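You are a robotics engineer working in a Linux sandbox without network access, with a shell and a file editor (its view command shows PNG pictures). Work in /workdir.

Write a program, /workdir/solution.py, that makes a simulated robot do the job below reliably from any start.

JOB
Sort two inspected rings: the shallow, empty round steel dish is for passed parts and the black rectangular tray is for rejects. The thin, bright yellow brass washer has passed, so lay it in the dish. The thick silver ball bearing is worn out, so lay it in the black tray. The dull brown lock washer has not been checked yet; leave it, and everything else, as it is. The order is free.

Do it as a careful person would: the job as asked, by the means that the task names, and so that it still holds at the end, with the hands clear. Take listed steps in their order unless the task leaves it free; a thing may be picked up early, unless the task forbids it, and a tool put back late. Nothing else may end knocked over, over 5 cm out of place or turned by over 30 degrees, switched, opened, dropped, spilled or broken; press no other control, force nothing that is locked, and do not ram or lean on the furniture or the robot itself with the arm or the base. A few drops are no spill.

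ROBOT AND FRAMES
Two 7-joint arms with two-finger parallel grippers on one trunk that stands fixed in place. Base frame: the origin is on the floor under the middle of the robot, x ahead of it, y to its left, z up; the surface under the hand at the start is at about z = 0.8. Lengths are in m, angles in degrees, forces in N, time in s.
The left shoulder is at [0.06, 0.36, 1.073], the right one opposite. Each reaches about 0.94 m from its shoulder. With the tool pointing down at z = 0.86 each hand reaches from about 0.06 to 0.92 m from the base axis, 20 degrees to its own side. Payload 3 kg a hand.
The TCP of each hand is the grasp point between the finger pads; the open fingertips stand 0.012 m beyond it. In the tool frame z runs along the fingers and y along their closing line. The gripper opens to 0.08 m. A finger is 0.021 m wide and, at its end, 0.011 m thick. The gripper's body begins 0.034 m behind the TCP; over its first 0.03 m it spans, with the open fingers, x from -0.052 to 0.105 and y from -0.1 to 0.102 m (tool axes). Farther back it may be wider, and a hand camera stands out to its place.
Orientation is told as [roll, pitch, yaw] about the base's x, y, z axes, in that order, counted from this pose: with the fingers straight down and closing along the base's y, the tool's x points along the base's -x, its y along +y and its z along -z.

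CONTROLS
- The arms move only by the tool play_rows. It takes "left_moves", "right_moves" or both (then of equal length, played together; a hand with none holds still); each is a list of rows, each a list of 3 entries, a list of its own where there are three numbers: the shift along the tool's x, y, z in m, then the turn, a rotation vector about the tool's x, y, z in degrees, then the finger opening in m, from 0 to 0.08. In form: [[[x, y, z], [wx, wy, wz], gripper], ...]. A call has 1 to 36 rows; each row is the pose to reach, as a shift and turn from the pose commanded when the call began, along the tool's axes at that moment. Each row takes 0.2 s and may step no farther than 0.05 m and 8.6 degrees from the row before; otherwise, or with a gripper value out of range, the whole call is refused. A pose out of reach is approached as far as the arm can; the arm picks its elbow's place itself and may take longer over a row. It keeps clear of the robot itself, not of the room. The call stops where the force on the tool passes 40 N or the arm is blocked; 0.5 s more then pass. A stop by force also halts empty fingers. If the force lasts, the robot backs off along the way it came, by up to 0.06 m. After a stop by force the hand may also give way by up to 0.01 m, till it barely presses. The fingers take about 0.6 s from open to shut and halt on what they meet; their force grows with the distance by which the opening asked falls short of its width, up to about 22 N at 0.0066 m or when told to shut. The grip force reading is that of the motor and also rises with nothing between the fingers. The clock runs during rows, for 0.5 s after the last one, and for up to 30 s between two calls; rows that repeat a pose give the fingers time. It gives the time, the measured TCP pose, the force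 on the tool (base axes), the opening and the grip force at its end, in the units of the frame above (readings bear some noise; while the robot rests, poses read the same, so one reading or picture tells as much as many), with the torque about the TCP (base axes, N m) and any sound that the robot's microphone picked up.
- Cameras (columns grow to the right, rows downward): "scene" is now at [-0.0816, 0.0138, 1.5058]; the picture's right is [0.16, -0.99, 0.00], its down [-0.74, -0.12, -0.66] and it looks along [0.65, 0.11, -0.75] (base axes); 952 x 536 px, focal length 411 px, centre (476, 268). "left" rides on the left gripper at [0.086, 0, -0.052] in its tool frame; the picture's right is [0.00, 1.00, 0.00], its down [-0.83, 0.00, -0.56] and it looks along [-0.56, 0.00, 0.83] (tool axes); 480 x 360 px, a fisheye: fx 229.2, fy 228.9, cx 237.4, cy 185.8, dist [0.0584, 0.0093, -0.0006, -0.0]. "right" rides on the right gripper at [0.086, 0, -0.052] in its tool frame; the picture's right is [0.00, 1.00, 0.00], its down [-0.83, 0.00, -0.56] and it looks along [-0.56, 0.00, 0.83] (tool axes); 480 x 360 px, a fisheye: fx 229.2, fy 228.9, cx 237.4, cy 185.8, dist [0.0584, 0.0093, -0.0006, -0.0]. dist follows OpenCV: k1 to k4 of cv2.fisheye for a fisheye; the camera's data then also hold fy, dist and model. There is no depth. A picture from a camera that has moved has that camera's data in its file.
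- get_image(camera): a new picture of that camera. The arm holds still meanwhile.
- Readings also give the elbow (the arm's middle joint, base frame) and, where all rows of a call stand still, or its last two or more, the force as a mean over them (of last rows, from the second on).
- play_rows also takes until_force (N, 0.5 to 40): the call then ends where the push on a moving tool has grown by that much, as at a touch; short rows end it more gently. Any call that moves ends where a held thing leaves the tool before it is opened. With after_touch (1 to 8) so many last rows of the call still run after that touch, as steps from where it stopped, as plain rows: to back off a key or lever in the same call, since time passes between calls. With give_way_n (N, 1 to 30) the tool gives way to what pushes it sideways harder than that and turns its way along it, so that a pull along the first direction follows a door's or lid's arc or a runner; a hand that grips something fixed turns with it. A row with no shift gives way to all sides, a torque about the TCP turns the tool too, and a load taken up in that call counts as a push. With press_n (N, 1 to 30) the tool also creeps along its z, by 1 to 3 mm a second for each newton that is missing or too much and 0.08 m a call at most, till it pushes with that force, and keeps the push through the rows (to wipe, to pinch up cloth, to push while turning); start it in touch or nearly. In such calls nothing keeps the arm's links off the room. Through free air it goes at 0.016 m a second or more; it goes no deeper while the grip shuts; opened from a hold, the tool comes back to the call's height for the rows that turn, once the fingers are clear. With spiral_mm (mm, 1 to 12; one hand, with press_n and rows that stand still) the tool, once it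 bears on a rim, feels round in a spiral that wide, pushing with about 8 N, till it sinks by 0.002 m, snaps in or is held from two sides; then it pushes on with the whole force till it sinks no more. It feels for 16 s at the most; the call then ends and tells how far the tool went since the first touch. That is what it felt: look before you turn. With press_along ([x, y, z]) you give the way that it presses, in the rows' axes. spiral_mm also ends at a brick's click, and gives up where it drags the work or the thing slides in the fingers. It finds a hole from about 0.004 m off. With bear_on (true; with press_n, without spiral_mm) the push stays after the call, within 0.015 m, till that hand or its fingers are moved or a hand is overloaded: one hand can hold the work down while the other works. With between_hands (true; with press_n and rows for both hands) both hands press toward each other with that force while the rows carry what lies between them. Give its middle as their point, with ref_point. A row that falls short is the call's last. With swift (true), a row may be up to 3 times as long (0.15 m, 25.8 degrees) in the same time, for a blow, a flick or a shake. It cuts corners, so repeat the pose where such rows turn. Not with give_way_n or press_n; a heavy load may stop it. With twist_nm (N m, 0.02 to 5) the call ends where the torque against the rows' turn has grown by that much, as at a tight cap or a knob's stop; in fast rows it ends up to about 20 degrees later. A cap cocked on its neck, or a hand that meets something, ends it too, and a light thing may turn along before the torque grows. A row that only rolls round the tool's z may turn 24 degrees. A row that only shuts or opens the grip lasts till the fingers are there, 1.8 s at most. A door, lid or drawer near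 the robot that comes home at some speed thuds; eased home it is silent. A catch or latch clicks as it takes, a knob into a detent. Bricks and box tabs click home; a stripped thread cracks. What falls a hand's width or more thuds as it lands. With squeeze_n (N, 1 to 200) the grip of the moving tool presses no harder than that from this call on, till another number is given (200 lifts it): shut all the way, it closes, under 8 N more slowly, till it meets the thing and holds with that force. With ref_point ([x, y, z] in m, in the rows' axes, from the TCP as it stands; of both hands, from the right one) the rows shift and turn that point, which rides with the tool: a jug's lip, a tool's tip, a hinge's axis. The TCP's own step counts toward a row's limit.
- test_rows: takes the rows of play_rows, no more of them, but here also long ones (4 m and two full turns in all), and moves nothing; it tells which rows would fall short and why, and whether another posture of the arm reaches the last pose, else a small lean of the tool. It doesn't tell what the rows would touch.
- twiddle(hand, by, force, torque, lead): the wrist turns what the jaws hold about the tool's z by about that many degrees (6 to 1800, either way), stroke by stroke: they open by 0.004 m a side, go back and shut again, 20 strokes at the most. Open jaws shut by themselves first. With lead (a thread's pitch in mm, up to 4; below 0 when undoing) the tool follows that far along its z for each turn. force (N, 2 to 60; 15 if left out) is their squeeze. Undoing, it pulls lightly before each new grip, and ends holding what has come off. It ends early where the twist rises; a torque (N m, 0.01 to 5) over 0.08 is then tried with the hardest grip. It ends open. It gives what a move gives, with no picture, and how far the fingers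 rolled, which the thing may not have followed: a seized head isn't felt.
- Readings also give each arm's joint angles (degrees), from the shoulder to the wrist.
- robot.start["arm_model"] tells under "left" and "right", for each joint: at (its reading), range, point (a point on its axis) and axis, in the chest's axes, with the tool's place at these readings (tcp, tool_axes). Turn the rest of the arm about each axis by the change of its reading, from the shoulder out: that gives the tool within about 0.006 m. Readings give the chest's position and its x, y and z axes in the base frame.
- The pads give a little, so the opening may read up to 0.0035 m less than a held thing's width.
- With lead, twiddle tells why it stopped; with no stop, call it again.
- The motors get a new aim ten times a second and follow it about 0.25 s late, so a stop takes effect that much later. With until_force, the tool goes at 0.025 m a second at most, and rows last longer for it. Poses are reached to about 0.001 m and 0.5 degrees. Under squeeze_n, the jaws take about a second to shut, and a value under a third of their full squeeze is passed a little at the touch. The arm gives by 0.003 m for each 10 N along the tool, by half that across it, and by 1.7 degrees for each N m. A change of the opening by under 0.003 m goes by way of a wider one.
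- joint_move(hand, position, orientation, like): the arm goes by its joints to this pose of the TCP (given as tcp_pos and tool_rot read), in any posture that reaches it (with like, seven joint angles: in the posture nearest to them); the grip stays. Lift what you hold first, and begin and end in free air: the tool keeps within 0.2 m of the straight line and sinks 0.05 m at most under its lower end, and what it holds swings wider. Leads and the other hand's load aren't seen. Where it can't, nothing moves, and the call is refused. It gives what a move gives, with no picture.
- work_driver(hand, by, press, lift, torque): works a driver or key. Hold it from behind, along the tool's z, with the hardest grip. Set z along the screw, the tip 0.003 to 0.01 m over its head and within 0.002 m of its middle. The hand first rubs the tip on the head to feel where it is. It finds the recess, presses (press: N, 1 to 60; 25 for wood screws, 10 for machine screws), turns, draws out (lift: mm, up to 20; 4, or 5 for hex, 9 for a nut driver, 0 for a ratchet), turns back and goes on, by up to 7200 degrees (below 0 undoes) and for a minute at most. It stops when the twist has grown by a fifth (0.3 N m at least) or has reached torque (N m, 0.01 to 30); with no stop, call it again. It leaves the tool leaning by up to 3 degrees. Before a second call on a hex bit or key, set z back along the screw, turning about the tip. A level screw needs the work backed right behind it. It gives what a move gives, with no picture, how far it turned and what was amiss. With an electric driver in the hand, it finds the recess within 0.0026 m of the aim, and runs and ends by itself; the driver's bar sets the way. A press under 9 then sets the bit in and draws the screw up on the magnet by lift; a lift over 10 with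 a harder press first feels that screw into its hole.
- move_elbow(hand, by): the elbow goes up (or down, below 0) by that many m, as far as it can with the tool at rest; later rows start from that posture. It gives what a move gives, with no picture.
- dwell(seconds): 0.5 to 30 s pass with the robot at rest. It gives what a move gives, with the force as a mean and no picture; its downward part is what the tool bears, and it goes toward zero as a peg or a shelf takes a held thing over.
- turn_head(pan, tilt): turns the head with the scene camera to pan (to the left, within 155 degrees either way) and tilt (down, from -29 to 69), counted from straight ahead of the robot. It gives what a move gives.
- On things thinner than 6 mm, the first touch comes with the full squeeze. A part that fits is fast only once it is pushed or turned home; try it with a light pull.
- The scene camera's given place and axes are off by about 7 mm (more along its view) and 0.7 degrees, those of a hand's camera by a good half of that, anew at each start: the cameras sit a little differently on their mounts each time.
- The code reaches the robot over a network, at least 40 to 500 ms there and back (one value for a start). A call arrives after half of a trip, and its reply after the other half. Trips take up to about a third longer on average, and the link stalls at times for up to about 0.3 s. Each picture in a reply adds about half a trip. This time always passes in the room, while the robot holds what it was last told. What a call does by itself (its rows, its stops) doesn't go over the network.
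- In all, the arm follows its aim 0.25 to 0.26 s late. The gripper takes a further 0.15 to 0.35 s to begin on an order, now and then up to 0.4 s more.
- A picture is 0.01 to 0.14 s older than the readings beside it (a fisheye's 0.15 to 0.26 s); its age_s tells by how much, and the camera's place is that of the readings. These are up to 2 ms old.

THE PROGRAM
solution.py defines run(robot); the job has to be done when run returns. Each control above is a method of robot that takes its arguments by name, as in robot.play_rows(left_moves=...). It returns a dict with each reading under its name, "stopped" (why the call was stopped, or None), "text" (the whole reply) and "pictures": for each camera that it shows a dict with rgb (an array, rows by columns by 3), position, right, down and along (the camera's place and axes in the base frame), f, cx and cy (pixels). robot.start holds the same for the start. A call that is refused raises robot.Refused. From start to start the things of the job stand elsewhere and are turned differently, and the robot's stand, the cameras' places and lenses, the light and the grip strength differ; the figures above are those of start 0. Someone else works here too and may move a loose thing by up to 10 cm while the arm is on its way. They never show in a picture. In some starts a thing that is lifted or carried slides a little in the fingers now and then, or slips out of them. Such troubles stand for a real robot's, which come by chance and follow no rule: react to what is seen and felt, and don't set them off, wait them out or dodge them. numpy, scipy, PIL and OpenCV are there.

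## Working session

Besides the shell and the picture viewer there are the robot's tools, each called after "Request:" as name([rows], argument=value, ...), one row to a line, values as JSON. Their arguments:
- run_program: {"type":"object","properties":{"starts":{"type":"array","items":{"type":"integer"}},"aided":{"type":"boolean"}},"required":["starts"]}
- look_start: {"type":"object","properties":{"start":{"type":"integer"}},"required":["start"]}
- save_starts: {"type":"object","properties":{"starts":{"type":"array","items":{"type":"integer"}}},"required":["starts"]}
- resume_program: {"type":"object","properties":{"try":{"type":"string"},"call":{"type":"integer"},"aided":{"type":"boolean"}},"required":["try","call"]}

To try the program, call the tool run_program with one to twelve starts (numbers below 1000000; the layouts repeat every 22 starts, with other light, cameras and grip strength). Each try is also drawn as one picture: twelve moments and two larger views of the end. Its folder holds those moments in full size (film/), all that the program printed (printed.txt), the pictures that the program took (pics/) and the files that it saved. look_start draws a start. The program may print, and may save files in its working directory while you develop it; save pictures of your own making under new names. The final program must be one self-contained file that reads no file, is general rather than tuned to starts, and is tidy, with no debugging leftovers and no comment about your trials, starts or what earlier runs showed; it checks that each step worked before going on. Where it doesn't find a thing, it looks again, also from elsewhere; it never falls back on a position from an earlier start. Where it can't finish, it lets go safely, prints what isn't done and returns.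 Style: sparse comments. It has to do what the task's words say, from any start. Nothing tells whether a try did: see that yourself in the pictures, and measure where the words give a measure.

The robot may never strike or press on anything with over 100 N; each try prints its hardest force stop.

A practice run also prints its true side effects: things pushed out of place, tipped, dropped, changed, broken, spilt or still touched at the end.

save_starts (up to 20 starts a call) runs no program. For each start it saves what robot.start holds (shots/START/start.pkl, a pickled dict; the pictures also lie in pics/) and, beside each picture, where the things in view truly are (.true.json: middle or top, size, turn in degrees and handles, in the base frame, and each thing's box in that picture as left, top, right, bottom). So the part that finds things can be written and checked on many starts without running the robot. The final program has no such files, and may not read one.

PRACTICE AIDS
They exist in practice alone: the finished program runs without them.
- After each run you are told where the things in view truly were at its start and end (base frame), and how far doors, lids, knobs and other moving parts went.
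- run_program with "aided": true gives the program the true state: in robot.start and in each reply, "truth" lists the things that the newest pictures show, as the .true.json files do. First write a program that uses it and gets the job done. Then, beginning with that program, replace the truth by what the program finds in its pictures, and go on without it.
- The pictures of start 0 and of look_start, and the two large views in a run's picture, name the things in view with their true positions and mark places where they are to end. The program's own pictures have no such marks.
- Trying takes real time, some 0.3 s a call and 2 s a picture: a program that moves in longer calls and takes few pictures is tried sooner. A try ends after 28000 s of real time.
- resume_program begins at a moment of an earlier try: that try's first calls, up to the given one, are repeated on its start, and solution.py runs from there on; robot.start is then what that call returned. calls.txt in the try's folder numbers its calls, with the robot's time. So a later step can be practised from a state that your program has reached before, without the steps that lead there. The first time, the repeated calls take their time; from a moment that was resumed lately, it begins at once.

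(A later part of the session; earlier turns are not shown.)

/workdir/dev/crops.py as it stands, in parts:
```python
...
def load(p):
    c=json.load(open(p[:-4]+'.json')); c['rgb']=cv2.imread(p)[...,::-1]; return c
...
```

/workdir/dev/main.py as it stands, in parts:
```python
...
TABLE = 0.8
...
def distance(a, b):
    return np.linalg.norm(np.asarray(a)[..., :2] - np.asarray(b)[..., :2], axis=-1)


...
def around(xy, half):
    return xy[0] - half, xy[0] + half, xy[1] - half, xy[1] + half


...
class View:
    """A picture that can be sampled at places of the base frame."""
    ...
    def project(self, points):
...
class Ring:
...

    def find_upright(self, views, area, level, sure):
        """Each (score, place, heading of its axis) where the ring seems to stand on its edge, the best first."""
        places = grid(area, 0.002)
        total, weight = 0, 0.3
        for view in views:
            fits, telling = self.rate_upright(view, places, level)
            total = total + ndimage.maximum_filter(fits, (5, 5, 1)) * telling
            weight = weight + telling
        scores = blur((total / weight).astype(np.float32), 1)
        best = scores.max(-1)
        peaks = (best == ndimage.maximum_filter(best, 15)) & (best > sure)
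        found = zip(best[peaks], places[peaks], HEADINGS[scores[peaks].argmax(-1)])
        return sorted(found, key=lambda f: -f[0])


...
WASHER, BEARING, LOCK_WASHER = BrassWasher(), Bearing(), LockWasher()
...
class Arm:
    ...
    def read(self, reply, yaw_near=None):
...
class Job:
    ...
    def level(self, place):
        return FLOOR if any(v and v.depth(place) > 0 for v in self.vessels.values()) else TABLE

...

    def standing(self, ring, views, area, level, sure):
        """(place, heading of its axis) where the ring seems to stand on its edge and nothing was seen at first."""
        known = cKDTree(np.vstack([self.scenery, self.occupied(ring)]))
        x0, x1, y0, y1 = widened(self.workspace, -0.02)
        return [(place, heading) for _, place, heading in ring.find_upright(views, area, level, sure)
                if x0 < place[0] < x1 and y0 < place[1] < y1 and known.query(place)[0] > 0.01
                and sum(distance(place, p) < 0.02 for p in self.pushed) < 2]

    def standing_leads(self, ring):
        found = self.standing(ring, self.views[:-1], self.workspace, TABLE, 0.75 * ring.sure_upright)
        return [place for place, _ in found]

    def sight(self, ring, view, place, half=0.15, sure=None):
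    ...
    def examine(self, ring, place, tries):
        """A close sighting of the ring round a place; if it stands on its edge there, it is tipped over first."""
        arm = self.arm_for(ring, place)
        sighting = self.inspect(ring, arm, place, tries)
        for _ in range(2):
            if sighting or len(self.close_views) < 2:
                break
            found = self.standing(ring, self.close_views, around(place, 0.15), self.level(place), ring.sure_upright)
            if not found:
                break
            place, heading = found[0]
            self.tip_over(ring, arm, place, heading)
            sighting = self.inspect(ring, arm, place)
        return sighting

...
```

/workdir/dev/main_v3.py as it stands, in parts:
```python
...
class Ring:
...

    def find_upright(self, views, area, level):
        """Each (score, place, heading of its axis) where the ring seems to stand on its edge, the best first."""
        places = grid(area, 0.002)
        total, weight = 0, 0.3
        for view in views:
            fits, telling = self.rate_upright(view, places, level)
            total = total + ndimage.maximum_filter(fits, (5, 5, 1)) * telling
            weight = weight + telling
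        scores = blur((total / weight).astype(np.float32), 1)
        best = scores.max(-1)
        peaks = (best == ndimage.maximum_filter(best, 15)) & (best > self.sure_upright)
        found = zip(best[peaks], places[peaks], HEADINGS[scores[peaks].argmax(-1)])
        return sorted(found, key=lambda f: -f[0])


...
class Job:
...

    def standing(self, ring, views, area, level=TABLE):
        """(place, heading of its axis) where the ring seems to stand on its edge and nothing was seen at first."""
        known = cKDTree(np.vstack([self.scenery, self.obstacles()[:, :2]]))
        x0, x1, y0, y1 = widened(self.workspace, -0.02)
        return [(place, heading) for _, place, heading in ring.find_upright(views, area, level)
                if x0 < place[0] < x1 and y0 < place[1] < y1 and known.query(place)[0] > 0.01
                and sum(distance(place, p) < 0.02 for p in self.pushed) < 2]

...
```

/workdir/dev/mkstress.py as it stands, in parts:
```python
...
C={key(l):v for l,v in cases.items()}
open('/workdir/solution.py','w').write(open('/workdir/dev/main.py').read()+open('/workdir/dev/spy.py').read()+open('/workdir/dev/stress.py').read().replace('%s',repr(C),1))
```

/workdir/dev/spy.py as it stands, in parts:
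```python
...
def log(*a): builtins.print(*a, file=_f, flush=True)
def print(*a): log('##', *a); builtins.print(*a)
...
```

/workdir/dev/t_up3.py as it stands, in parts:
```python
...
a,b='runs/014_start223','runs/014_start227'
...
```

Request:
run_program(starts=[221,222,224,225,223,213], aided=true)

```text
start 221: the program ran to its end; ended at 747 s after 247 calls; force stops 0; side effects: none; picture: runs/023_start221/film.png
truly, at the start (base frame, m): brass washer middle [0.552, -0.056, 0.801], turned 25.0 degrees; soak dish top [0.831, -0.107, 0.804], turned 162.0 degrees; worn ball bearing middle [0.465, -0.085, 0.804], turned 163.0 degrees; drain tray top [0.74, 0.267, 0.804], turned -90.0 degrees; long flange bolt middle [0.628, 0.216, 0.808], turned 6.0 degrees; cardboard scrap middle [0.718, -0.335, 0.802]; worn ball bearing inner race middle [0.465, -0.085, 0.804], turned to 0.0 degrees (shut 0.0, open 360.0); long flange bolt middle [0.709, 0.206, 0.808], turned -9.0 degrees; long flange bolt middle [0.691, 0.336, 0.808], turned -66.0 degrees; drain tray middle [0.74, 0.267, 0.825], turned -90.0 degrees; front sprocket middle [0.785, 0.224, 0.807], turned -88.0 degrees; long flange bolt middle [0.793, 0.278, 0.808], turned 41.0 degrees; lock washer middle [0.75, 0.05, 0.801], turned -90.0 degrees; clean steel dish middle [0.831, -0.107, 0.818], turned 162.0 degrees; left carton flap middle [0.958, -0.337, 1.017], turned to -0.0 degrees (shut 0.0, open 190.0); right carton flap middle [0.919, -0.487, 1.017], turned to -0.0 degrees (shut 0.0, open 190.0)
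truly, at the end (base frame, m): brass washer middle [0.833, -0.106, 0.805], turned 18.0 degrees; soak dish top [0.831, -0.107, 0.804], turned 162.0 degrees; worn ball bearing middle [0.465, -0.064, 0.816], turned 177.0 degrees; drain tray top [0.74, 0.267, 0.804], turned -90.0 degrees; shop rag middle [0.508, 0.608, 0.801]; bronze bush middle [0.54, 0.85, 0.837], slid to 0.0 (shut 0.0, open 0.012); sprocket hub middle [0.54, 0.85, 0.82], turned -90.0 degrees
truly, parts that move: worn ball bearing inner race turns from 0 (shut) to 360 (open) degrees: 0 at the start, 0 to 0 on the way, 0 at the end; left carton flap turns from 0 (shut) to 190 (open) degrees: -0 at the start, -0 to -0 on the way, -0 at the end; right carton flap turns from 0 (shut) to 190 (open) degrees: -0 at the start, -0 to -0 on the way, -0 at the end; bronze bush slides from 0 (shut) to 12 (open) mm: 0 at the start, 0 to 0 on the way, 0 at the end
Not done: the ball bearing is not in the black tray.

start 222: the program ran to its end; ended at 288 s after 109 calls; force stops 0; side effects: none; picture: runs/023_start222/film.png
truly, at the start (base frame, m): brass washer middle [0.703, -0.044, 0.801], turned 87.0 degrees; soak dish top [0.832, -0.086, 0.804], turned 101.0 degrees; worn ball bearing middle [0.622, -0.058, 0.804], turned 132.0 degrees; drain tray top [0.69, 0.217, 0.804], turned -90.0 degrees; long flange bolt middle [0.578, 0.166, 0.808], turned 6.0 degrees; long flange bolt middle [0.641, 0.286, 0.808], turned -66.0 degrees; long flange bolt middle [0.659, 0.156, 0.808], turned -9.0 degrees; drain tray middle [0.69, 0.217, 0.825], turned -90.0 degrees; front sprocket middle [0.735, 0.174, 0.807], turned -88.0 degrees; long flange bolt middle [0.743, 0.228, 0.808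], turned 41.0 degrees; cardboard scrap middle [0.668, -0.385, 0.802]; left carton flap middle [0.908, -0.387, 1.017], turned to -0.0 degrees (shut 0.0, open 190.0); worn ball bearing inner race middle [0.622, -0.058, 0.804], turned to 0.0 degrees (shut 0.0, open 360.0); lock washer middle [0.7, 0.0, 0.801], turned -90.0 degrees; rusty nut middle [0.819, 0.168, 0.81], turned -88.0 degrees; right carton flap middle [0.87, -0.536, 1.017], turned to -0.0 degrees (shut 0.0, open 190.0)
truly, at the end (base frame, m): brass washer middle [0.833, -0.089, 0.805], turned 48.0 degrees; soak dish top [0.832, -0.086, 0.804], turned 101.0 degrees; worn ball bearing middle [0.584, 0.232, 0.808], turned 26.0 degrees; drain tray top [0.69, 0.217, 0.804], turned -90.0 degrees; shop rag middle [0.458, 0.558, 0.801]; bronze bush middle [0.49, 0.8, 0.837], slid to 0.0 (shut 0.0, open 0.012); sprocket hub middle [0.49, 0.8, 0.82], turned -90.0 degrees
truly, parts that move: left carton flap turns from 0 (shut) to 190 (open) degrees: -0 at the start, -0 to -0 on the way, -0 at the end; worn ball bearing inner race turns from 0 (shut) to 360 (open) degrees: 0 at the start, 0 to 0 on the way, 0 at the end; right carton flap turns from 0 (shut) to 190 (open) degrees: -0 at the start, -0 to -0 on the way, -0 at the end; bronze bush slides from 0 (shut) to 12 (open) mm: 0 at the start, 0 to 0 on the way, 0 at the end
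Trying again: the brass washer is no longer seen under the hand.
Tipping over what looks like the ball bearing on its edge.
Done: the brass washer lies in the steel dish and the ball bearing in the black tray.

start 224: the program ran to its end; ended at 262 s after 100 calls; force stops 0; side effects: none; picture: runs/023_start224/film.png
truly, at the start (base frame, m): brass washer middle [0.503, -0.138, 0.801], turned -54.0 degrees; soak dish top [0.668, -0.205, 0.804], turned 44.0 degrees; worn ball bearing middle [0.516, -0.064, 0.804], turned 171.0 degrees; drain tray top [0.74, 0.217, 0.804], turned -90.0 degrees; long flange bolt middle [0.628, 0.166, 0.808], turned 6.0 degrees; long flange bolt middle [0.709, 0.156, 0.808], turned -9.0 degrees; drain tray middle [0.74, 0.217, 0.825], turned -90.0 degrees; long flange bolt middle [0.691, 0.286, 0.808], turned -66.0 degrees; front sprocket middle [0.785, 0.174, 0.807], turned -88.0 degrees; long flange bolt middle [0.793, 0.228, 0.808], turned 41.0 degrees; rusty nut middle [0.869, 0.168, 0.81], turned -88.0 degrees; lock washer middle [0.75, 0.0, 0.801], turned -90.0 degrees; worn ball bearing inner race middle [0.516, -0.064, 0.804], turned to 0.0 degrees (shut 0.0, open 360.0); foil seal middle [0.822, 0.41, 0.801]; clean steel dish middle [0.668, -0.205, 0.818], turned 44.0 degrees; hose clip piece middle [0.878, 0.422, 0.801], turned -100.0 degrees
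truly, at the end (base frame, m): brass washer middle [0.671, -0.202, 0.805], turned -76.0 degrees; soak dish top [0.668, -0.205, 0.804], turned 44.0 degrees; worn ball bearing middle [0.698, 0.209, 0.808], turned 107.0 degrees; drain tray top [0.74, 0.217, 0.804], turned -90.0 degrees; shop rag middle [0.508, 0.558, 0.801]; bronze bush middle [0.54, 0.8, 0.837], slid to 0.0 (shut 0.0, open 0.012); sprocket hub middle [0.54, 0.8, 0.82], turned -90.0 degrees
truly, parts that move: worn ball bearing inner race turns from 0 (shut) to 360 (open) degrees: 0 at the start, 0 to 0 on the way, -0 at the end; left carton flap turns from 0 (shut) to 190 (open) degrees: -0 at the start, -0 to -0 on the way, -0 at the end; bronze bush slides from 0 (shut) to 12 (open) mm: 0 at the start, 0 to 0 on the way, 0 at the end; right carton flap turns from 0 (shut) to 190 (open) degrees: -0 at the start, -0 to -0 on the way, -0 at the end
Tipping over what looks like the ball bearing on its edge.
Done: the brass washer lies in the steel dish and the ball bearing in the black tray.

start 225: the program ran to its end; ended at 281 s after 108 calls; force stops 0; side effects: none; picture: runs/023_start225/film.png
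truly, at the start (base frame, m): brass washer middle [0.592, -0.335, 0.801], turned 62.0 degrees; soak dish top [0.777, -0.171, 0.804], turned 110.0 degrees; worn ball bearing middle [0.615, -0.227, 0.804], turned 28.0 degrees; drain tray top [0.618, 0.131, 0.804], turned 84.0 degrees; cardboard scrap middle [0.668, -0.435, 0.802]; long flange bolt middle [0.564, 0.126, 0.808], turned -145.0 degrees; worn ball bearing inner race middle [0.615, -0.227, 0.804], turned to 0.0 degrees (shut 0.0, open 360.0); drain tray middle [0.618, 0.131, 0.825], turned 84.0 degrees; long flange bolt middle [0.659, 0.058, 0.808], turned 108.0 degrees; front sprocket middle [0.577, 0.179, 0.807], turned 86.0 degrees; rusty nut middle [0.494, 0.194, 0.81], turned 86.0 degrees; long flange bolt middle [0.655, 0.189, 0.808], turned 165.0 degrees; long flange bolt middle [0.734, 0.17, 0.808], turned 180.0 degrees; lock washer middle [0.7, -0.05, 0.801], turned -90.0 degrees; left carton flap middle [0.908, -0.437, 1.017], turned to -0.0 degrees (shut 0.0, open 190.0); right carton flap middle [0.87, -0.586, 1.017], turned to -0.0 degrees (shut 0.0, open 190.0)
truly, at the end (base frame, m): brass washer middle [0.779, -0.17, 0.805], turned 91.0 degrees; soak dish top [0.778, -0.172, 0.804], turned 110.0 degrees; worn ball bearing middle [0.595, 0.072, 0.808], turned -2.0 degrees; drain tray top [0.618, 0.131, 0.804], turned 84.0 degrees; shop rag middle [0.458, 0.508, 0.801]; bronze bush middle [0.49, 0.75, 0.837], slid to 0.0 (shut 0.0, open 0.012); sprocket hub middle [0.49, 0.75, 0.82], turned -90.0 degrees
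truly, parts that move: worn ball bearing inner race turns from 0 (shut) to 360 (open) degrees: 0 at the start, 0 to 1.1 on the way, 1.1 at the end; left carton flap turns from 0 (shut) to 190 (open) degrees: -0 at the start, -0 to -0 on the way, -0 at the end; right carton flap turns from 0 (shut) to 190 (open) degrees: -0 at the start, -0 to -0 on the way, -0 at the end; bronze bush slides from 0 (shut) to 12 (open) mm: 0 at the start, 0 to 0 on the way, 0 at the end
Trying again: the brass washer is no longer seen under the hand.
Tipping over what looks like the ball bearing on its edge.
Done: the brass washer lies in the steel dish and the ball bearing in the black tray.

start 223: the program ran to its end; ended at 391 s after 139 calls; force stops 0; side effects: none; picture: runs/023_start223/film.png
truly, at the start (base frame, m): soak dish top [0.884, -0.085, 0.804], turned -24.0 degrees; worn ball bearing middle [0.582, -0.168, 0.804], turned -49.0 degrees; drain tray top [0.74, 0.267, 0.804], turned -90.0 degrees; worn ball bearing inner race middle [0.582, -0.168, 0.804], turned to 0.0 degrees (shut 0.0, open 360.0); long flange bolt middle [0.628, 0.216, 0.808], turned 6.0 degrees; long flange bolt middle [0.709, 0.206, 0.808], turned -9.0 degrees; long flange bolt middle [0.691, 0.336, 0.808], turned -66.0 degrees; drain tray middle [0.74, 0.267, 0.825], turned -90.0 degrees; cardboard scrap middle [0.718, -0.335, 0.802]; front sprocket middle [0.785, 0.224, 0.807], turned -88.0 degrees; lock washer middle [0.75, 0.05, 0.801], turned -90.0 degrees; long flange bolt middle [0.793, 0.278, 0.808], turned 41.0 degrees
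truly, at the end (base frame, m): soak dish top [0.884, -0.085, 0.804], turned -24.0 degrees; worn ball bearing middle [0.773, 0.328, 0.808], turned 162.0 degrees; drain tray top [0.74, 0.268, 0.804], turned -90.0 degrees; shop rag middle [0.508, 0.608, 0.801]; bronze bush middle [0.54, 0.85, 0.837], slid to 0.0 (shut 0.0, open 0.012); sprocket hub middle [0.54, 0.85, 0.82], turned -90.0 degrees
truly, parts that move: worn ball bearing inner race turns from 0 (shut) to 360 (open) degrees: 0 at the start, -1.6 to 0 on the way, -0.1 at the end; left carton flap turns from 0 (shut) to 190 (open) degrees: -0 at the start, -0 to -0 on the way, -0 at the end; bronze bush slides from 0 (shut) to 12 (open) mm: 0 at the start, 0 to 0 on the way, 0 at the end; right carton flap turns from 0 (shut) to 190 (open) degrees: -0 at the start, -0 to -0 on the way, -0 at the end
Trying again: the ball bearing slipped out of the fingers.
Trying again: the ball bearing slipped out of the fingers.
Done: the brass washer lies in the steel dish and the ball bearing in the black tray.

start 213: the program ran to its end; ended at 289 s after 109 calls; force stops 0; side effects: none; picture: runs/023_start213/film.png
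truly, at the start (base frame, m): brass washer middle [0.673, -0.062, 0.801], turned 56.0 degrees; soak dish top [0.852, -0.143, 0.804], turned 153.0 degrees; worn ball bearing middle [0.557, -0.071, 0.804], turned 108.0 degrees; drain tray top [0.74, 0.217, 0.804], turned -90.0 degrees; long flange bolt middle [0.628, 0.166, 0.808], turned 6.0 degrees; cardboard scrap middle [0.718, -0.385, 0.802]; long flange bolt middle [0.709, 0.156, 0.808], turned -9.0 degrees; long flange bolt middle [0.691, 0.286, 0.808], turned -66.0 degrees; worn ball bearing inner race middle [0.557, -0.071, 0.804], turned to 0.0 degrees (shut 0.0, open 360.0); drain tray middle [0.74, 0.217, 0.825], turned -90.0 degrees; left carton flap middle [0.958, -0.387, 1.017], turned to -0.0 degrees (shut 0.0, open 190.0); front sprocket middle [0.785, 0.174, 0.807], turned -88.0 degrees; right carton flap middle [0.919, -0.537, 1.017], turned to -0.0 degrees (shut 0.0, open 190.0); lock washer middle [0.75, 0.0, 0.801], turned -90.0 degrees; long flange bolt middle [0.793, 0.228, 0.808], turned 41.0 degrees; clean steel dish middle [0.852, -0.143, 0.818], turned 153.0 degrees
truly, at the end (base frame, m): brass washer middle [0.856, -0.145, 0.805], turned 15.0 degrees; soak dish top [0.852, -0.143, 0.804], turned 153.0 degrees; worn ball bearing middle [0.773, 0.26, 0.808], turned 170.0 degrees; drain tray top [0.74, 0.217, 0.804], turned -90.0 degrees; shop rag middle [0.508, 0.558, 0.801]; bronze bush middle [0.54, 0.8, 0.837], slid to 0.0 (shut 0.0, open 0.012); sprocket hub middle [0.54, 0.8, 0.82], turned -90.0 degrees
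truly, parts that move: worn ball bearing inner race turns from 0 (shut) to 360 (open) degrees: 0 at the start, 0 to 0 on the way, 0 at the end; left carton flap turns from 0 (shut) to 190 (open) degrees: -0 at the start, -0 to -0 on the way, -0 at the end; right carton flap turns from 0 (shut) to 190 (open) degrees: -0 at the start, -0 to -0 on the way, -0 at the end; bronze bush slides from 0 (shut) to 12 (open) mm: 0 at the start, 0 to 0 on the way, 0 at the end
Trying again: the brass washer is no longer seen under the hand.
Tipping over what looks like the ball bearing on its edge.
Done: the brass washer lies in the steel dish and the ball bearing in the black tray.
```

```bash
cd /workdir && for d in runs/023_*; do echo "== $d"; grep -E "STAGE (over|forget|washer|bearing)|upright|> standing|##" $d/out.txt | cut -c1-220 | sed -e 's/array//g' -e 's/np.int64//g' | awk '!/STAGE over/' | head -40; done
```

```text
== runs/023_start213
## Trying again: the brass washer is no longer seen under the hand.
STAGE bearing [ 0.557 -0.071  0.804] 0
STAGE bearing [ 0.577 -0.123  0.816] 90
   > upright ball bearing [(0.25, ([ 0.5729, -0.1231]), 60)]
   > standing [(([ 0.5729, -0.1231]), (60))] 0.7s
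## Tipping over what looks like the ball bearing on its edge.
## Done: the brass washer lies in the steel dish and the ball bearing in the black tray.
== runs/023_start221
STAGE bearing [ 0.465 -0.085  0.804] 0
STAGE bearing [ 0.465 -0.064  0.816] 90
STAGE forget
   > upright ball bearing [(0.21, ([0.3906, 0.26  ]), 135)]
   > standing [] 0.8s
   > upright ball bearing [(0.29, ([0.7938, 0.2634]), 135)]
   > standing [] 1.0s
   > upright ball bearing [(0.24, ([0.6236, 0.1456]), 90), (0.22, ([0.6456, 0.1456]), 90)]
   > standing [] 1.0s
   > upright ball bearing [(0.31, ([0.7958, 0.276 ]), 135), (0.21, ([0.7038, 0.32  ]), 15), (0.2, ([0.7218, 0.204 ]), 75)]
   > standing [] 0.9s
   > upright ball bearing [(0.4, ([ 0.386, -0.226]), 0), (0.37, ([ 0.388, -0.122]), 0), (0.37, ([0.634, 0.212]), 90), (0.37, ([0.39 , 0.208]), 0)]
   > standing [(([ 0.464, -0.064]), (90)), (([0.826, 0.034]), (45))] 3.7s
   > upright ball bearing [(0.31, ([ 0.396, -0.024]), 0), (0.28, ([0.392, 0.006]), 0), (0.25, ([ 0.322, -0.018]), 105), (0.23, ([ 0.388, -0.132]), 0)]
   > standing [] 0.3s
   > upright ball bearing []
   > standing [] 0.9s
   > upright ball bearing [(0.28, ([ 0.761 , -0.1136]), 15), (0.23, ([ 0.757 , -0.1356]), 15)]
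   > standing [] 0.9s
   > upright ball bearing []
   > standing [] 1.1s
   > upright ball bearing [(0.23, ([ 0.767 , -0.1352]), 30), (0.19, ([ 0.765 , -0.0892]), 165)]
   > standing [] 0.9s
   > upright ball bearing [(0.38, ([ 0.388, -0.03 ]), 0), (0.36, ([ 0.388, -0.16 ]), 0), (0.35, ([0.624, 0.142]), 90), (0.32, ([0.778, 0.392]), 90)]
   > standing [(([0.808, 0.452]), (0)), (([ 0.468, -0.066]), (90))] 3.5s
   > upright ball bearing []
   > standing [] 0.7s
   > upright ball bearing []
   > standing [] 0.8s
   > upright ball bearing [(0.35, ([0.64 , 0.144]), 90), (0.33, ([0.636, 0.214]), 105), (0.3, ([0.57 , 0.188]), 0), (0.3, ([0.712, 0.2  ]), 90)]
   > standing [(([ 0.47 , -0.066]), (90))] 2.3s
   > upright ball bearing [(0.2, ([0.876 , 0.2144]), 45)]
   > standing [] 1.2s
   > upright ball bearing [(0.32, ([0.7928, 0.2754]), 135), (0.22, ([0.7208, 0.2034]), 75), (0.2, ([0.7028, 0.3234]), 15)]
   > standing [] 1.0s
   > upright ball bearing []
   > standing [] 0.9s
   > upright ball bearing [(0.35, ([0.64 , 0.144]), 90), (0.33, ([0.636, 0.214]), 105), (0.3, ([0.57 , 0.188]), 0), (0.3, ([0.712, 0.2  ]), 90)]
   > standing [(([ 0.47 , -0.066]), (90))] 2.6s
   > upright ball bearing [(0.31, ([ 0.394, -0.026]), 0), (0.25, ([ 0.388, -0.186]), 0), (0.25, ([ 0.326, -0.02 ]), 105), (0.25, ([ 0.39 , -0.084]), 0)]
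== runs/023_start222
## Trying again: the brass washer is no longer seen under the hand.
STAGE bearing [ 0.622 -0.058  0.804] 0
STAGE bearing [ 0.634 -0.03   0.816] 90
   > upright ball bearing [(0.26, ([ 0.634 , -0.0296]), 75)]
   > standing [(([ 0.634 , -0.0296]), (75))] 0.7s
## Tipping over what looks like the ball bearing on its edge.
## Done: the brass washer lies in the steel dish and the ball bearing in the black tray.
== runs/023_start223
STAGE bearing [ 0.582 -0.168  0.804] 0
STAGE bearing [ 0.669 -0.276  0.804] 180
STAGE forget
   > upright ball bearing [(0.21, ([0.5743, 0.338 ]), 0), (0.21, ([0.5723, 0.312 ]), 0)]
   > standing [] 1.4s
## Trying again: the ball bearing slipped out of the fingers.
## Trying again: the ball bearing slipped out of the fingers.
## Done: the brass washer lies in the steel dish and the ball bearing in the black tray.
== runs/023_start224
STAGE bearing [ 0.516 -0.064  0.804] 0
STAGE bearing [ 0.502 -0.107  0.816] 90
   > upright ball bearing [(0.24, ([ 0.3228, -0.0256]), 105), (0.23, ([ 0.4988, -0.1116]), 105)]
   > standing [(([ 0.4988, -0.1116]), (105))] 0.7s
## Tipping over what looks like the ball bearing on its edge.
## Done: the brass washer lies in the steel dish and the ball bearing in the black tray.
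== runs/023_start225
## Trying again: the brass washer is no longer seen under the hand.
STAGE bearing [ 0.615 -0.227  0.804] 0
STAGE bearing [ 0.616 -0.218  0.816] 90
   > upright ball bearing [(0.23, ([ 0.6173, -0.2162]), 30)]
   > standing [(([ 0.6173, -0.2162]), (30))] 1.0s
## Tipping over what looks like the ball bearing on its edge.
## Done: the brass washer lies in the steel dish and the ball bearing in the black tray.
```

```bash
cd /workdir && for s in 222 225 213; do echo == $s; grep -v -E "^   > (grasp|release)" runs/023_start$s/out.txt | grep -B14 -A6 "no longer seen" | cut -c1-200; done
```

```text
== 222
   > sight ('brass washer', array([ 0.702 , -0.0458]), array([-1. , -1.8])) 0.3s
   > recheck ('steel dish', array([ 0.832, -0.09 ]), False) 0.1s
  13 t36.7 right 14  [0.7034, -0.0453, 0.9195] [0.0, 0.0, -18.4] w 0.0801 [-0.3, -0.3, -0.3] 
  14 pic right 6
   > sight ('brass washer', array([ 0.6996, -0.0432]), array([-3.4,  0.8])) 0.3s
   > calibrate (2, 'CALERR', array([0. , 1.6]), array([1.8, 2.6, 0.5])) 0.0s
   > recheck ('steel dish', array([ 0.834, -0.086]), False) 0.1s
   > neighbours ([array([0.7004, 0.002 ]), array([0.702 , 0.0016])], 551) 0.7s
  15 t41.5 right 14  [0.702, -0.0426, 0.8897] [-0.1, 0.0, 40.9] w 0.035 [-0.2, -0.4, 0.1] 
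  16 t44.5 right 12 uf [0.7011, -0.0423, 0.8428] [-0.1, 0.0, 40.9] w 0.035 [0.3, 0.5, 0.2] 
      TRUE brass washer [0.703, -0.044, 0.801] -> [0.633, -0.104, 0.801] tilt 0
  17 pic right 7
   > sight ('brass washer', None, None) 0.1s
   > sight ('brass washer', array([ 0.6306, -0.1034]), array([-2.4,  0.6])) 0.3s
## Trying again: the brass washer is no longer seen under the hand.
  18 t47.9 right 9  [0.7012, -0.0413, 0.9192] [-0.1, -0.1, 40.9] w 0.0801 [0.5, -0.5, 0.3] 
  19 t50.2 right 8  [0.6318, -0.1042, 0.9191] [0.1, 0.1, 39.4] w 0.0801 [0.4, 0.1, 1.3] 
  20 pic right 8
   > sight ('brass washer', array([ 0.6326, -0.1024]), array([-0.4,  1.6])) 0.3s
   > recheck ('steel dish', array([ 0.834, -0.086]), False) 0.1s
  21 t54.8 right 14  [0.6313, -0.1028, 0.922] [-0.1, -0.2, -20.8] w 0.0801 [0.2, 0.4, 0.9] 
== 225
  11 t31.7 right 18  [0.5899, -0.3344, 0.919] [0.1, 0.2, 17.6] w 0.0799 [0.7, 0.6, -0.4] 
  12 pic right 5
   > sight ('brass washer', array([ 0.5926, -0.3364]), array([ 0.6, -1.4])) 0.3s
  13 t36.0 right 14  [0.5931, -0.3364, 0.9196] [0.1, 0.1, -42.3] w 0.0799 [0.7, 1.0, -0.6] 
  14 pic right 6
   > sight ('brass washer', array([ 0.5906, -0.3358]), array([-1.4, -0.8])) 0.3s
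   > calibrate (2, 'CALERR', array([0.1, 0.6]), array([2. , 0.1, 0.1])) 0.0s
   > neighbours ([], 1065) 0.6s
  15 t40.7 right 14  [0.5918, -0.3347, 0.8906] [0.1, -0.1, 17.6] w 0.0349 [-0.9, 0.1, 0.1] 
  16 t44.0 right 13 uf [0.592, -0.3348, 0.8423] [0.1, -0.1, 17.6] w 0.0349 [0.2, 0.1, 0.2] 
      TRUE brass washer [0.592, -0.335, 0.801] -> [0.684, -0.328, 0.801] tilt 0
  17 pic right 7
   > sight ('brass washer', None, None) 0.1s
   > sight ('brass washer', array([ 0.6791, -0.3274]), array([-4.9,  0.6])) 0.3s
## Trying again: the brass washer is no longer seen under the hand.
  18 t47.4 right 9  [0.5917, -0.334, 0.9197] [0.1, -0.2, 17.6] w 0.0796 [-0.9, 0.4, 0.2] 
  19 t49.7 right 8  [0.6799, -0.3281, 0.9204] [-0.3, 0.2, 18.1] w 0.0796 [-0.2, 0.1, 0.1] 
  20 pic right 8
   > sight ('brass washer', array([ 0.6841, -0.3268]), array([0.1, 1.2])) 0.3s
   > recheck ('steel dish', array([ 0.774, -0.174]), False) 0.1s
  21 t54.0 right 14  [0.6842, -0.3265, 0.9201] [0.1, 0.1, -42.0] w 0.0796 [0.6, 0.5, -0.3] 
== 213
   > sight ('brass washer', array([ 0.6734, -0.061 ]), array([0.4, 1. ])) 0.3s
   > recheck ('steel dish', array([ 0.856, -0.144]), False) 0.1s
  13 t35.4 right 14  [0.6736, -0.0616, 0.9194] [-0.3, 0.0, -19.4] w 0.0803 [0.4, 0.7, 0.0] 
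  14 pic right 6
   > sight ('brass washer', array([ 0.6744, -0.0614]), array([1.4, 0.6])) 0.3s
   > calibrate (2, 'CALERR', array([ 0.6, -0. ]), array([-0.9, -0.5, -0.1])) 0.0s
   > recheck ('steel dish', array([ 0.854, -0.144]), False) 0.1s
   > neighbours ([], 169) 0.7s
  15 t40.5 right 16  [0.6739, -0.0622, 0.8895] [0.0, 0.0, 55.9] w 0.0348 [-0.1, 0.2, -0.7] 
  16 t43.5 right 12 uf [0.6745, -0.0618, 0.8427] [0.0, -0.1, 55.9] w 0.0348 [0.2, 0.2, -0.1] 
      TRUE brass washer [0.673, -0.062, 0.801] -> [0.676, 0.008, 0.801] tilt 0
  17 pic right 7
   > sight ('brass washer', None, None) 0.1s
   > sight ('brass washer', None, None) 0.3s
## Trying again: the brass washer is no longer seen under the hand.
  18 t46.7 right 9  [0.674, -0.0622, 0.9198] [0.0, 0.0, 56.4] w 0.0796 [0.9, 0.5, -0.3] 
  19 t48.9 right 8  [0.6734, -0.0608, 0.9194] [0.1, -0.1, 40.8] w 0.0796 [-1.0, -0.7, 0.4] 
  20 pic right 8
   > sight ('brass washer', array([0.676, 0.007]), array([-0., -1.])) 0.3s
  21 t53.2 right 13  [0.6766, 0.0063, 0.9199] [-0.1, -0.3, -14.0] w 0.0796 [0.2, -1.4, -0.1] 
  22 pic right 9
```

```bash
cd /workdir && cat dev/t_up3.py | head -40; cat > /tmp/t.py <<'EOF'
import sys, pickle, cv2, numpy as np
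sys.path.insert(0,'/workdir/dev')
import main as M
class A: pass
def view(e):
    p=dict(e['pic']); p['rgb']=cv2.imdecode(np.frombuffer(p['png'],np.uint8),1)
    return M.View(p)
L=pickle.load(open('runs/023_start221/log.pkl','rb'))
c=np.array([0.465,-0.064]); ims=[]
for i,e in enumerate(L):
    if e['cam']=='scene': continue
    v=view(e); tcp=np.array(e['read'][e['cam']+'_tcp_pos'])
    if M.distance(tcp,c)<0.14 and tcp[2]<0.95 and i>12:
        f=M.BEARING.find_upright([v],M.around(c,0.02),0.8,0.0)
        print(i,e['cam'],tcp,e['read'][e['cam']+'_tool_rot'],[(round(float(a),2),b.round(3),int(h)) for a,b,h in f[:1]])
        u,w=v.project(np.array([[0.465,-0.064,0.816]])); u=int(u[0]);w=int(w[0])
        ims.append(cv2.resize(v.rgb[w-50:w+50,u-50:u+50].astype(np.uint8)[...,::-1],None,fx=3,fy=3))
cv2.imwrite('/tmp/a.png',np.hstack(ims[:6]))
EOF
python /tmp/t.py
```

```text
from t_up import *
a,b='runs/014_start223','runs/014_start227'
TB,TW=np.array([0.584,-0.165]),np.array([0.615,-0.097])
M.CROWD,M.TELL,M.SLACK=0.8,0.3,5; M.BEARING.edge=0.07
for d,first,ring,T,sets in ((a,[3,4,7,8],M.BEARING,TB,([90,91,94,95,97,98],[119,120,123,124,126,127],[151,152,154,155],[199,200,202,203,205,206])),(b,[3,5,7,8],M.WASHER,TW,([84,85,88,89,91,92],[116,117,120,121,123,124],[131,132,134,135]))):
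    t=time.time()
    sc=M.find_clutter([view(d,n) for n in first],M.WITHIN_REACH,0.805); sc=sc[M.distance(sc,T)>0.03]
    print('scenery',len(sc),time.time()-t)
    for ns in sets:
        vs=[view(d,n) for n in ns]
        f=ring.find_upright(vs,M.WITHIN_REACH,count=200)
        cl=M.find_clutter(vs,M.WITHIN_REACH,0.8+ring.radius)
        P=np.array([q[1] for q in f]); r=M.room_at(P,sc); c=M.room_at(P,cl)
        print(ns[0],'top',[(int(100*q[0]),int(1e3*q[1][0]),int(1e3*q[1][1])) for q in f[:3]])
        for name,keep in (('new',r>0.012),('solid',c<0.006),('both',(r>0.012)&(c<0.006))):
            g=[q for q,k in zip(f,keep) if k]
            k=[i for i,q in enumerate(g) if M.distance(q[1],T)<0.015]
            print('   ',name,'rank',k[:1],[(int(100*q[0]),int(1e3*q[1][0]),int(1e3*q[1][1])) for q in g[:4]])
29 left [ 0.4645 -0.0645  0.9195] [-0.1, 0.2, -61.5] [(0.17, array([ 0.465, -0.068]), 90)]
30 left [ 0.4642 -0.0631  0.9201] [-0.1, -0.1, -1.5] [(0.19, array([ 0.477, -0.066]), 90)]
61 left [ 0.4694 -0.0662  0.9178] [0.2, 0.2, -61.2] [(0.16, array([ 0.461, -0.084]), 90)]
62 left [ 0.4697 -0.0662  0.9194] [0.1, 0.2, -1.2] [(0.12, array([ 0.477, -0.066]), 90)]
```

View /tmp/a.png

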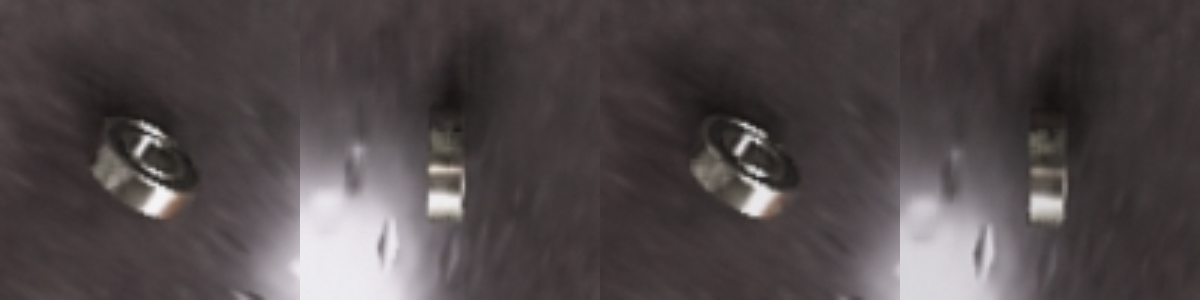

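```bash
cd /workdir && python - <<'EOF'
p='dev/main.py'; s=open(p).read()
def rep(a,b):
    global s
    assert s.count(a)==1,(s.count(a),a)
    s=s.replace(a,b)
rep("def find_upright(self, views, area, level, sure):","def find_upright(self, views, area, level):")
rep("& (best > sure)","& (best > 0.7 * self.sure_upright)")
rep('''    def standing(self, ring, views, area, level, sure):
        """(place, heading of its axis) where the ring seems to stand on its edge and nothing was seen at first."""
''','''    def standing(self, ring, views, area, level=TABLE):
        """(score, place, heading) where the ring seems to stand on its edge and nothing was seen at first."""
''')
rep("return [(place, heading) for _, place, heading in ring.find_upright(views, area, level, sure)","return [(score, place, heading) for score, place, heading in ring.find_upright(views, area, level)")
rep('''        found = self.standing(ring, self.views[:-1], self.workspace, TABLE, 0.75 * ring.sure_upright)
        return [place for place, _ in found]
''','''        return [place for _, place, _ in self.standing(ring, self.views[:-1], self.workspace)]
''')
rep('''            found = self.standing(ring, self.close_views, around(place, 0.15), self.level(place), ring.sure_upright)
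            if not found:
                break
            place, heading = found[0]
''','''            found = [f for f in self.standing(ring, self.close_views, around(place, 0.15), self.level(place))
                     if f[0] > ring.sure_upright or distance(f[1], place) < 0.03]
            if not found:
                break
            _, place, heading = found[0]
''')
open(p,'w').write(s)
EOF
awk 'length>120' dev/main.py; cat dev/main.py dev/spy.py dev/stage_up_b.py > solution.py && python -c "import ast;ast.parse(open('solution.py').read())" && echo ok
```

```text
ok
```

Request:
run_program(starts=[221,216,217,228], aided=true)

```text
start 221: the program ran to its end; ended at 393 s after 135 calls; force stops 0; side effects: none; picture: runs/024_start221/film.png
truly, at the start (base frame, m): brass washer middle [0.552, -0.056, 0.801], turned 25.0 degrees; soak dish top [0.831, -0.107, 0.804], turned 162.0 degrees; worn ball bearing middle [0.465, -0.085, 0.804], turned 163.0 degrees; drain tray top [0.74, 0.267, 0.804], turned -90.0 degrees; long flange bolt middle [0.628, 0.216, 0.808], turned 6.0 degrees; cardboard scrap middle [0.718, -0.335, 0.802]; worn ball bearing inner race middle [0.465, -0.085, 0.804], turned to 0.0 degrees (shut 0.0, open 360.0); long flange bolt middle [0.709, 0.206, 0.808], turned -9.0 degrees; long flange bolt middle [0.691, 0.336, 0.808], turned -66.0 degrees; drain tray middle [0.74, 0.267, 0.825], turned -90.0 degrees; front sprocket middle [0.785, 0.224, 0.807], turned -88.0 degrees; long flange bolt middle [0.793, 0.278, 0.808], turned 41.0 degrees; lock washer middle [0.75, 0.05, 0.801], turned -90.0 degrees; clean steel dish middle [0.831, -0.107, 0.818], turned 162.0 degrees; left carton flap middle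 [0.958, -0.337, 1.017], turned to -0.0 degrees (shut 0.0, open 190.0); right carton flap middle [0.919, -0.487, 1.017], turned to -0.0 degrees (shut 0.0, open 190.0)
truly, at the end (base frame, m): brass washer middle [0.832, -0.106, 0.805], turned 19.0 degrees; soak dish top [0.832, -0.107, 0.804], turned 162.0 degrees; worn ball bearing middle [0.691, 0.261, 0.808], turned 136.0 degrees; drain tray top [0.74, 0.267, 0.804], turned -90.0 degrees; shop rag middle [0.508, 0.608, 0.801]; bronze bush middle [0.54, 0.85, 0.837], slid to 0.0 (shut 0.0, open 0.012); sprocket hub middle [0.54, 0.85, 0.82], turned -90.0 degrees
truly, parts that move: worn ball bearing inner race turns from 0 (shut) to 360 (open) degrees: 0 at the start, 0 to 0 on the way, -0 at the end; left carton flap turns from 0 (shut) to 190 (open) degrees: -0 at the start, -0 to -0 on the way, -0 at the end; right carton flap turns from 0 (shut) to 190 (open) degrees: -0 at the start, -0 to -0 on the way, -0 at the end; bronze bush slides from 0 (shut) to 12 (open) mm: 0 at the start, 0 to 0 on the way, 0 at the end
Tipping over what looks like the ball bearing on its edge.
Done: the brass washer lies in the steel dish and the ball bearing in the black tray.

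start 216: the program ran to its end; ended at 425 s after 159 calls; force stops 0; side effects: none; picture: runs/024_start216/film.png
truly, at the start (base frame, m): brass washer middle [0.519, -0.141, 0.801], turned 58.0 degrees; soak dish top [0.813, -0.079, 0.804], turned 176.0 degrees; worn ball bearing middle [0.456, -0.034, 0.804], turned 1.0 degrees; drain tray top [0.592, 0.305, 0.804], turned -100.0 degrees; drain tray middle [0.592, 0.305, 0.825], turned -100.0 degrees; front sprocket middle [0.63, 0.255, 0.807], turned -97.0 degrees; long flange bolt middle [0.646, 0.306, 0.808], turned 31.0 degrees; long flange bolt middle [0.552, 0.249, 0.808], turned -19.0 degrees; rusty nut middle [0.712, 0.235, 0.81], turned -97.0 degrees; long flange bolt middle [0.556, 0.381, 0.808], turned -76.0 degrees; long flange bolt middle [0.474, 0.273, 0.808], turned -4.0 degrees; right carton flap middle [0.819, -0.437, 1.017], turned to -0.0 degrees (shut 0.0, open 190.0); left carton flap middle [0.858, -0.287, 1.017], turned to -0.0 degrees (shut 0.0, open 190.0); lock washer middle [0.65, 0.1, 0.801], turned -90.0 degrees; cardboard scrap middle [0.618, -0.285, 0.802]; dowel pin middle [0.821, 0.362, 0.804], turned -35.0 degrees
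truly, at the end (base frame, m): soak dish top [0.813, -0.079, 0.804], turned 176.0 degrees; worn ball bearing middle [0.579, 0.303, 0.808], turned 176.0 degrees; drain tray top [0.592, 0.305, 0.804], turned -100.0 degrees; shop rag middle [0.408, 0.658, 0.801]; bronze bush middle [0.44, 0.9, 0.837], slid to 0.0 (shut 0.0, open 0.012); sprocket hub middle [0.44, 0.9, 0.82], turned -90.0 degrees; long flange bolt middle [0.556, 0.381, 0.808], turned -76.0 degrees
truly, parts that move: right carton flap turns from 0 (shut) to 190 (open) degrees: -0 at the start, -0 to -0 on the way, -0 at the end; left carton flap turns from 0 (shut) to 190 (open) degrees: -0 at the start, -0 to -0 on the way, -0 at the end; worn ball bearing inner race turns from 0 (shut) to 360 (open) degrees: 0 at the start, 0 to 0 on the way, -0 at the end; bronze bush slides from 0 (shut) to 12 (open) mm: 0 at the start, 0 to 0 on the way, 0 at the end
Trying again: the brass washer slipped out of the fingers.
Trying again: the brass washer is no longer seen under the hand.
Tipping over what looks like the ball bearing on its edge.
Done: the brass washer lies in the steel dish and the ball bearing in the black tray.

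start 217: the program ran to its end; ended at 352 s after 138 calls; force stops 1, the hardest at 40 N; side effects: none; picture: runs/024_start217/film.png
truly, at the start (base frame, m): brass washer middle [0.442, -0.16, 0.801], turned -52.0 degrees; soak dish top [0.613, -0.276, 0.804], turned 136.0 degrees; worn ball bearing middle [0.41, 0.134, 0.804], turned 98.0 degrees; drain tray top [0.69, 0.167, 0.804], turned -90.0 degrees; clean steel dish middle [0.613, -0.276, 0.818], turned 136.0 degrees; long flange bolt middle [0.578, 0.116, 0.808], turned 6.0 degrees; long flange bolt middle [0.641, 0.236, 0.808], turned -66.0 degrees; worn ball bearing inner race middle [0.41, 0.134, 0.804], turned to 0.0 degrees (shut 0.0, open 360.0); drain tray middle [0.69, 0.167, 0.825], turned -90.0 degrees; long flange bolt middle [0.659, 0.106, 0.808], turned -9.0 degrees; cardboard scrap middle [0.668, -0.435, 0.802]; long flange bolt middle [0.743, 0.178, 0.808], turned 41.0 degrees; front sprocket middle [0.735, 0.124, 0.807], turned -88.0 degrees; left carton flap middle [0.908, -0.437, 1.017], turned to -0.0 degrees (shut 0.0, open 190.0); foil seal middle [0.772, 0.36, 0.801]; rusty nut middle [0.819, 0.118, 0.81], turned -88.0 degrees
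truly, at the end (base frame, m): brass washer middle [0.615, -0.276, 0.805], turned -24.0 degrees; soak dish top [0.613, -0.276, 0.804], turned 136.0 degrees; worn ball bearing middle [0.646, 0.166, 0.808], turned -104.0 degrees; drain tray top [0.69, 0.168, 0.804], turned -90.0 degrees; shop rag middle [0.458, 0.508, 0.801]; bronze bush middle [0.49, 0.75, 0.837], slid to 0.0 (shut 0.0, open 0.012); sprocket hub middle [0.49, 0.75, 0.82], turned -90.0 degrees
truly, parts that move: worn ball bearing inner race turns from 0 (shut) to 360 (open) degrees: 0 at the start, 0 to 0 on the way, 0 at the end; left carton flap turns from 0 (shut) to 190 (open) degrees: -0 at the start, -0 to -0 on the way, -0 at the end; bronze bush slides from 0 (shut) to 12 (open) mm: 0 at the start, 0 to 0 on the way, 0 at the end; right carton flap turns from 0 (shut) to 190 (open) degrees: -0 at the start, -0 to -0 on the way, -0 at the end
Trying again: the brass washer is no longer seen under the hand.
Done: the brass washer lies in the steel dish and the ball bearing in the black tray.

start 228: the program ran to its end; ended at 285 s after 113 calls; force stops 0; side effects: none; picture: runs/024_start228/film.png
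truly, at the start (base frame, m): brass washer middle [0.674, -0.194, 0.801], turned 63.0 degrees; soak dish top [0.837, -0.119, 0.804], turned -46.0 degrees; worn ball bearing middle [0.52, -0.176, 0.804], turned 48.0 degrees; drain tray top [0.655, 0.212, 0.804], turned 83.0 degrees; rusty nut middle [0.532, 0.276, 0.81], turned 85.0 degrees; long flange bolt middle [0.601, 0.208, 0.808], turned -146.0 degrees; front sprocket middle [0.615, 0.26, 0.807], turned 85.0 degrees; worn ball bearing inner race middle [0.52, -0.176, 0.804], turned to 0.0 degrees (shut 0.0, open 360.0); drain tray middle [0.655, 0.212, 0.825], turned 83.0 degrees; cardboard scrap middle [0.668, -0.385, 0.802]; long flange bolt middle [0.695, 0.138, 0.808], turned 107.0 degrees; long flange bolt middle [0.693, 0.27, 0.808], turned 164.0 degrees; left carton flap middle [0.908, -0.387, 1.017], turned to -0.0 degrees (shut 0.0, open 190.0); long flange bolt middle [0.772, 0.25, 0.808], turned 179.0 degrees; right carton flap middle [0.87, -0.536, 1.017], turned to -0.0 degrees (shut 0.0, open 190.0); lock washer middle [0.7, 0.0, 0.801], turned -90.0 degrees
truly, at the end (base frame, m): brass washer middle [0.837, -0.117, 0.805], turned 167.0 degrees; soak dish top [0.834, -0.117, 0.804], turned -46.0 degrees; worn ball bearing middle [0.623, 0.154, 0.808], turned -27.0 degrees; drain tray top [0.655, 0.212, 0.804], turned 83.0 degrees; shop rag middle [0.458, 0.558, 0.801]; bronze bush middle [0.49, 0.8, 0.837], slid to 0.0 (shut 0.0, open 0.012); sprocket hub middle [0.49, 0.8, 0.82], turned -90.0 degrees
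truly, parts that move: worn ball bearing inner race turns from 0 (shut) to 360 (open) degrees: 0 at the start, 0 to 0 on the way, 0 at the end; left carton flap turns from 0 (shut) to 190 (open) degrees: -0 at the start, -0 to -0 on the way, -0 at the end; right carton flap turns from 0 (shut) to 190 (open) degrees: -0 at the start, -0 to -0 on the way, -0 at the end; bronze bush slides from 0 (shut) to 12 (open) mm: 0 at the start, 0 to 0 on the way, 0 at the end
Trying again: the brass washer is no longer seen under the hand.
Tipping over what looks like the ball bearing on its edge.
Done: the brass washer lies in the steel dish and the ball bearing in the black tray.
```

```bash
cd /workdir && grep -v -E "^   > (grasp|release)" runs/024_start217/out.txt | grep -n -B8 -A6 "its limit" | cut -c1-230; grep -n STAGE runs/024_start217/out.txt; echo; for d in runs/02[2-4]_*; do grep -H -E "uf .*stopped|its limit" $d/out.txt | grep -c "its limit"; done | tr '\n' ' '
```

```text
41-  23 t56.2 right 10  [0.361, -0.2014, 0.8903] [-0.1, 0.1, 12.4] w 0.035 [0.4, -0.4, -0.4] 
42-  24 t59.5 right 13 uf [0.3612, -0.2009, 0.8417] [-0.1, 0.1, 12.9] w 0.035 [0.2, -0.3, 1.0] 
43-  25 pic right 10
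44-   > sight ('brass washer', array([ 0.3615, -0.2015]), array([ 0.5, -0.5])) 0.0s
45-   > calibrate (3, 'CALERR', array([ 0.5, -0.2]), array([-2.2, -1.3, -0.4])) 0.0s
46-  26 t61.7 right 6  [0.3617, -0.2016, 0.8427] [0.2, -0.4, 12.5] w 0.035 [0.0, 0.3, -0.7] 
47-  27 t63.6 right 6 uf [0.3619, -0.2012, 0.8252] [0.2, -0.4, 12.5] w 0.035 [-0.8, 0.0, 0.9] 
48-  28 t65.5 right 6  [0.3612, -0.2018, 0.8242] [-0.3, 0.1, 12.9] w 0.035 [-0.4, -0.3, -0.7] 
49:  29 t72.3 right 36 uf [0.3614, -0.2014, 0.812] [-0.2, 0.1, 12.9] w 0.035 [-0.5, -0.6, 1.0] stopped in row 31 (right hand): the force on the tool passed its limit at 40 N (the readings ar
50-  30 t73.8 right 20 uf [0.3614, -0.2014, 0.812] [-0.2, 0.0, 12.8] w 0.035 [-1.1, -0.4, 0.8] stopped in row 4 (right hand): the force on the tool changed by as much as was asked; the comma
51-  31 t76.9 right 4  [0.3614, -0.2014, 0.812] [-0.2, 0.0, 12.8] w 0.018 [0.0, 0.3, 0.5] 
52-  32 t78.4 right 4  [0.3614, -0.2014, 0.812] [-0.2, 0.0, 12.8] w 0.0173 [-0.5, 0.6, -0.6] 
53-  33 t80.9 right 9  [0.3613, -0.2003, 0.889] [-0.2, 0.1, 12.8] w 0.0173 [0.0, 0.3, 0.0] 
54-      TRUE brass washer [0.362, -0.201, 0.801] -> [0.362, -0.2, 0.878] tilt 0
55-  34 t85.0 right 17  [0.6127, -0.2772, 0.8897] [-0.1, 0.1, 23.6] w 0.0173 [-0.4, 0.6, -0.7] 
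15:STAGE over
100:STAGE bearing [0.41  0.134 0.804] 0
101:STAGE cost 53.982091413083026
114:STAGE touched [0.408, 0.076, 0.83] 75
124:STAGE dragged [0.415, 0.061, 0.827] 75
130:STAGE bearing [0.408 0.029 0.804] 180
131:STAGE cost 2.301817591387296
137:STAGE setback the ball bearing slipped out of the fingers
139:STAGE bearing [0.408 0.029 0.804] 180
140:STAGE cost 0.7762347077237662
146:STAGE setback the ball bearing slipped out of the fingers
148:STAGE bearing [0.408 0.029 0.804] 180
149:STAGE cost 2.3327119582801177
155:STAGE setback the ball bearing slipped out of the fingers
156:STAGE forget
157:STAGE over

0 0 0 1 0 0 0 0 0 0 0 1 0 0 
```

```bash
cd /workdir && python - <<'EOF'
import ast,re,collections
s=open('dev/main.py').read(); t=ast.parse(s)
words=collections.Counter(re.findall(r'[A-Za-z_]\w*',s))
names=set()
for n in ast.walk(t):
    if isinstance(n,(ast.FunctionDef,ast.ClassDef)): names.add(n.name)
    if isinstance(n,ast.Name) and isinstance(n.ctx,ast.Store): names.add(n.id)
    if isinstance(n,ast.Attribute) and isinstance(n.ctx,ast.Store): names.add(n.attr)
    if isinstance(n,ast.alias): names.add(n.asname or n.name)
print('single use:',[n for n in names if words[n]<2])
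for f in ast.walk(t):
    if isinstance(f,ast.FunctionDef):
        st={n.id for n in ast.walk(f) if isinstance(n,ast.Name) and isinstance(n.ctx,ast.Store)}|{a.arg for a in f.args.args}
        ld={n.id for n in ast.walk(f) if isinstance(n,ast.Name) and isinstance(n.ctx,ast.Load)}
        u=st-ld-{'_','self','cls'}
        if u: print(f.name,u)
EOF
grep -n "#" dev/main.py | grep -v -- "----"; grep -n -i -E "open\(|truth|pickle|trial|start [0-9]" dev/main.py; cp dev/main.py solution.py; cp dev/main.py dev/main_v4.py; md5sum solution.py
```

```text
single use: ['run']
find {'like'}
spots {'arm'}
35:# Stops of the left hand as (x, y, yaw); the right hand mirrors them.
219:        # Picture points are complex numbers here; shifts tells how they move with x, y and z.
826:                lead[0] *= 0.1  # from afar, other parts in the tray look like a bearing
935:                # A leaning finger touches down with one corner, so the ring has to be near that corner.
1018:            # A rim may hide it from this close, so a place that is confirmed once more from above is trusted.
1034:        # After failures at this place, allow for a ring that lies on top of another part.
1038:        # Gently first, since fingers that snap shut can flip a thin ring.
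1082:        # Fingertips that press on a light vessel would drag it along as they open.
64d4533737f6dce2b6df11e9ed65f6f7  solution.py
```

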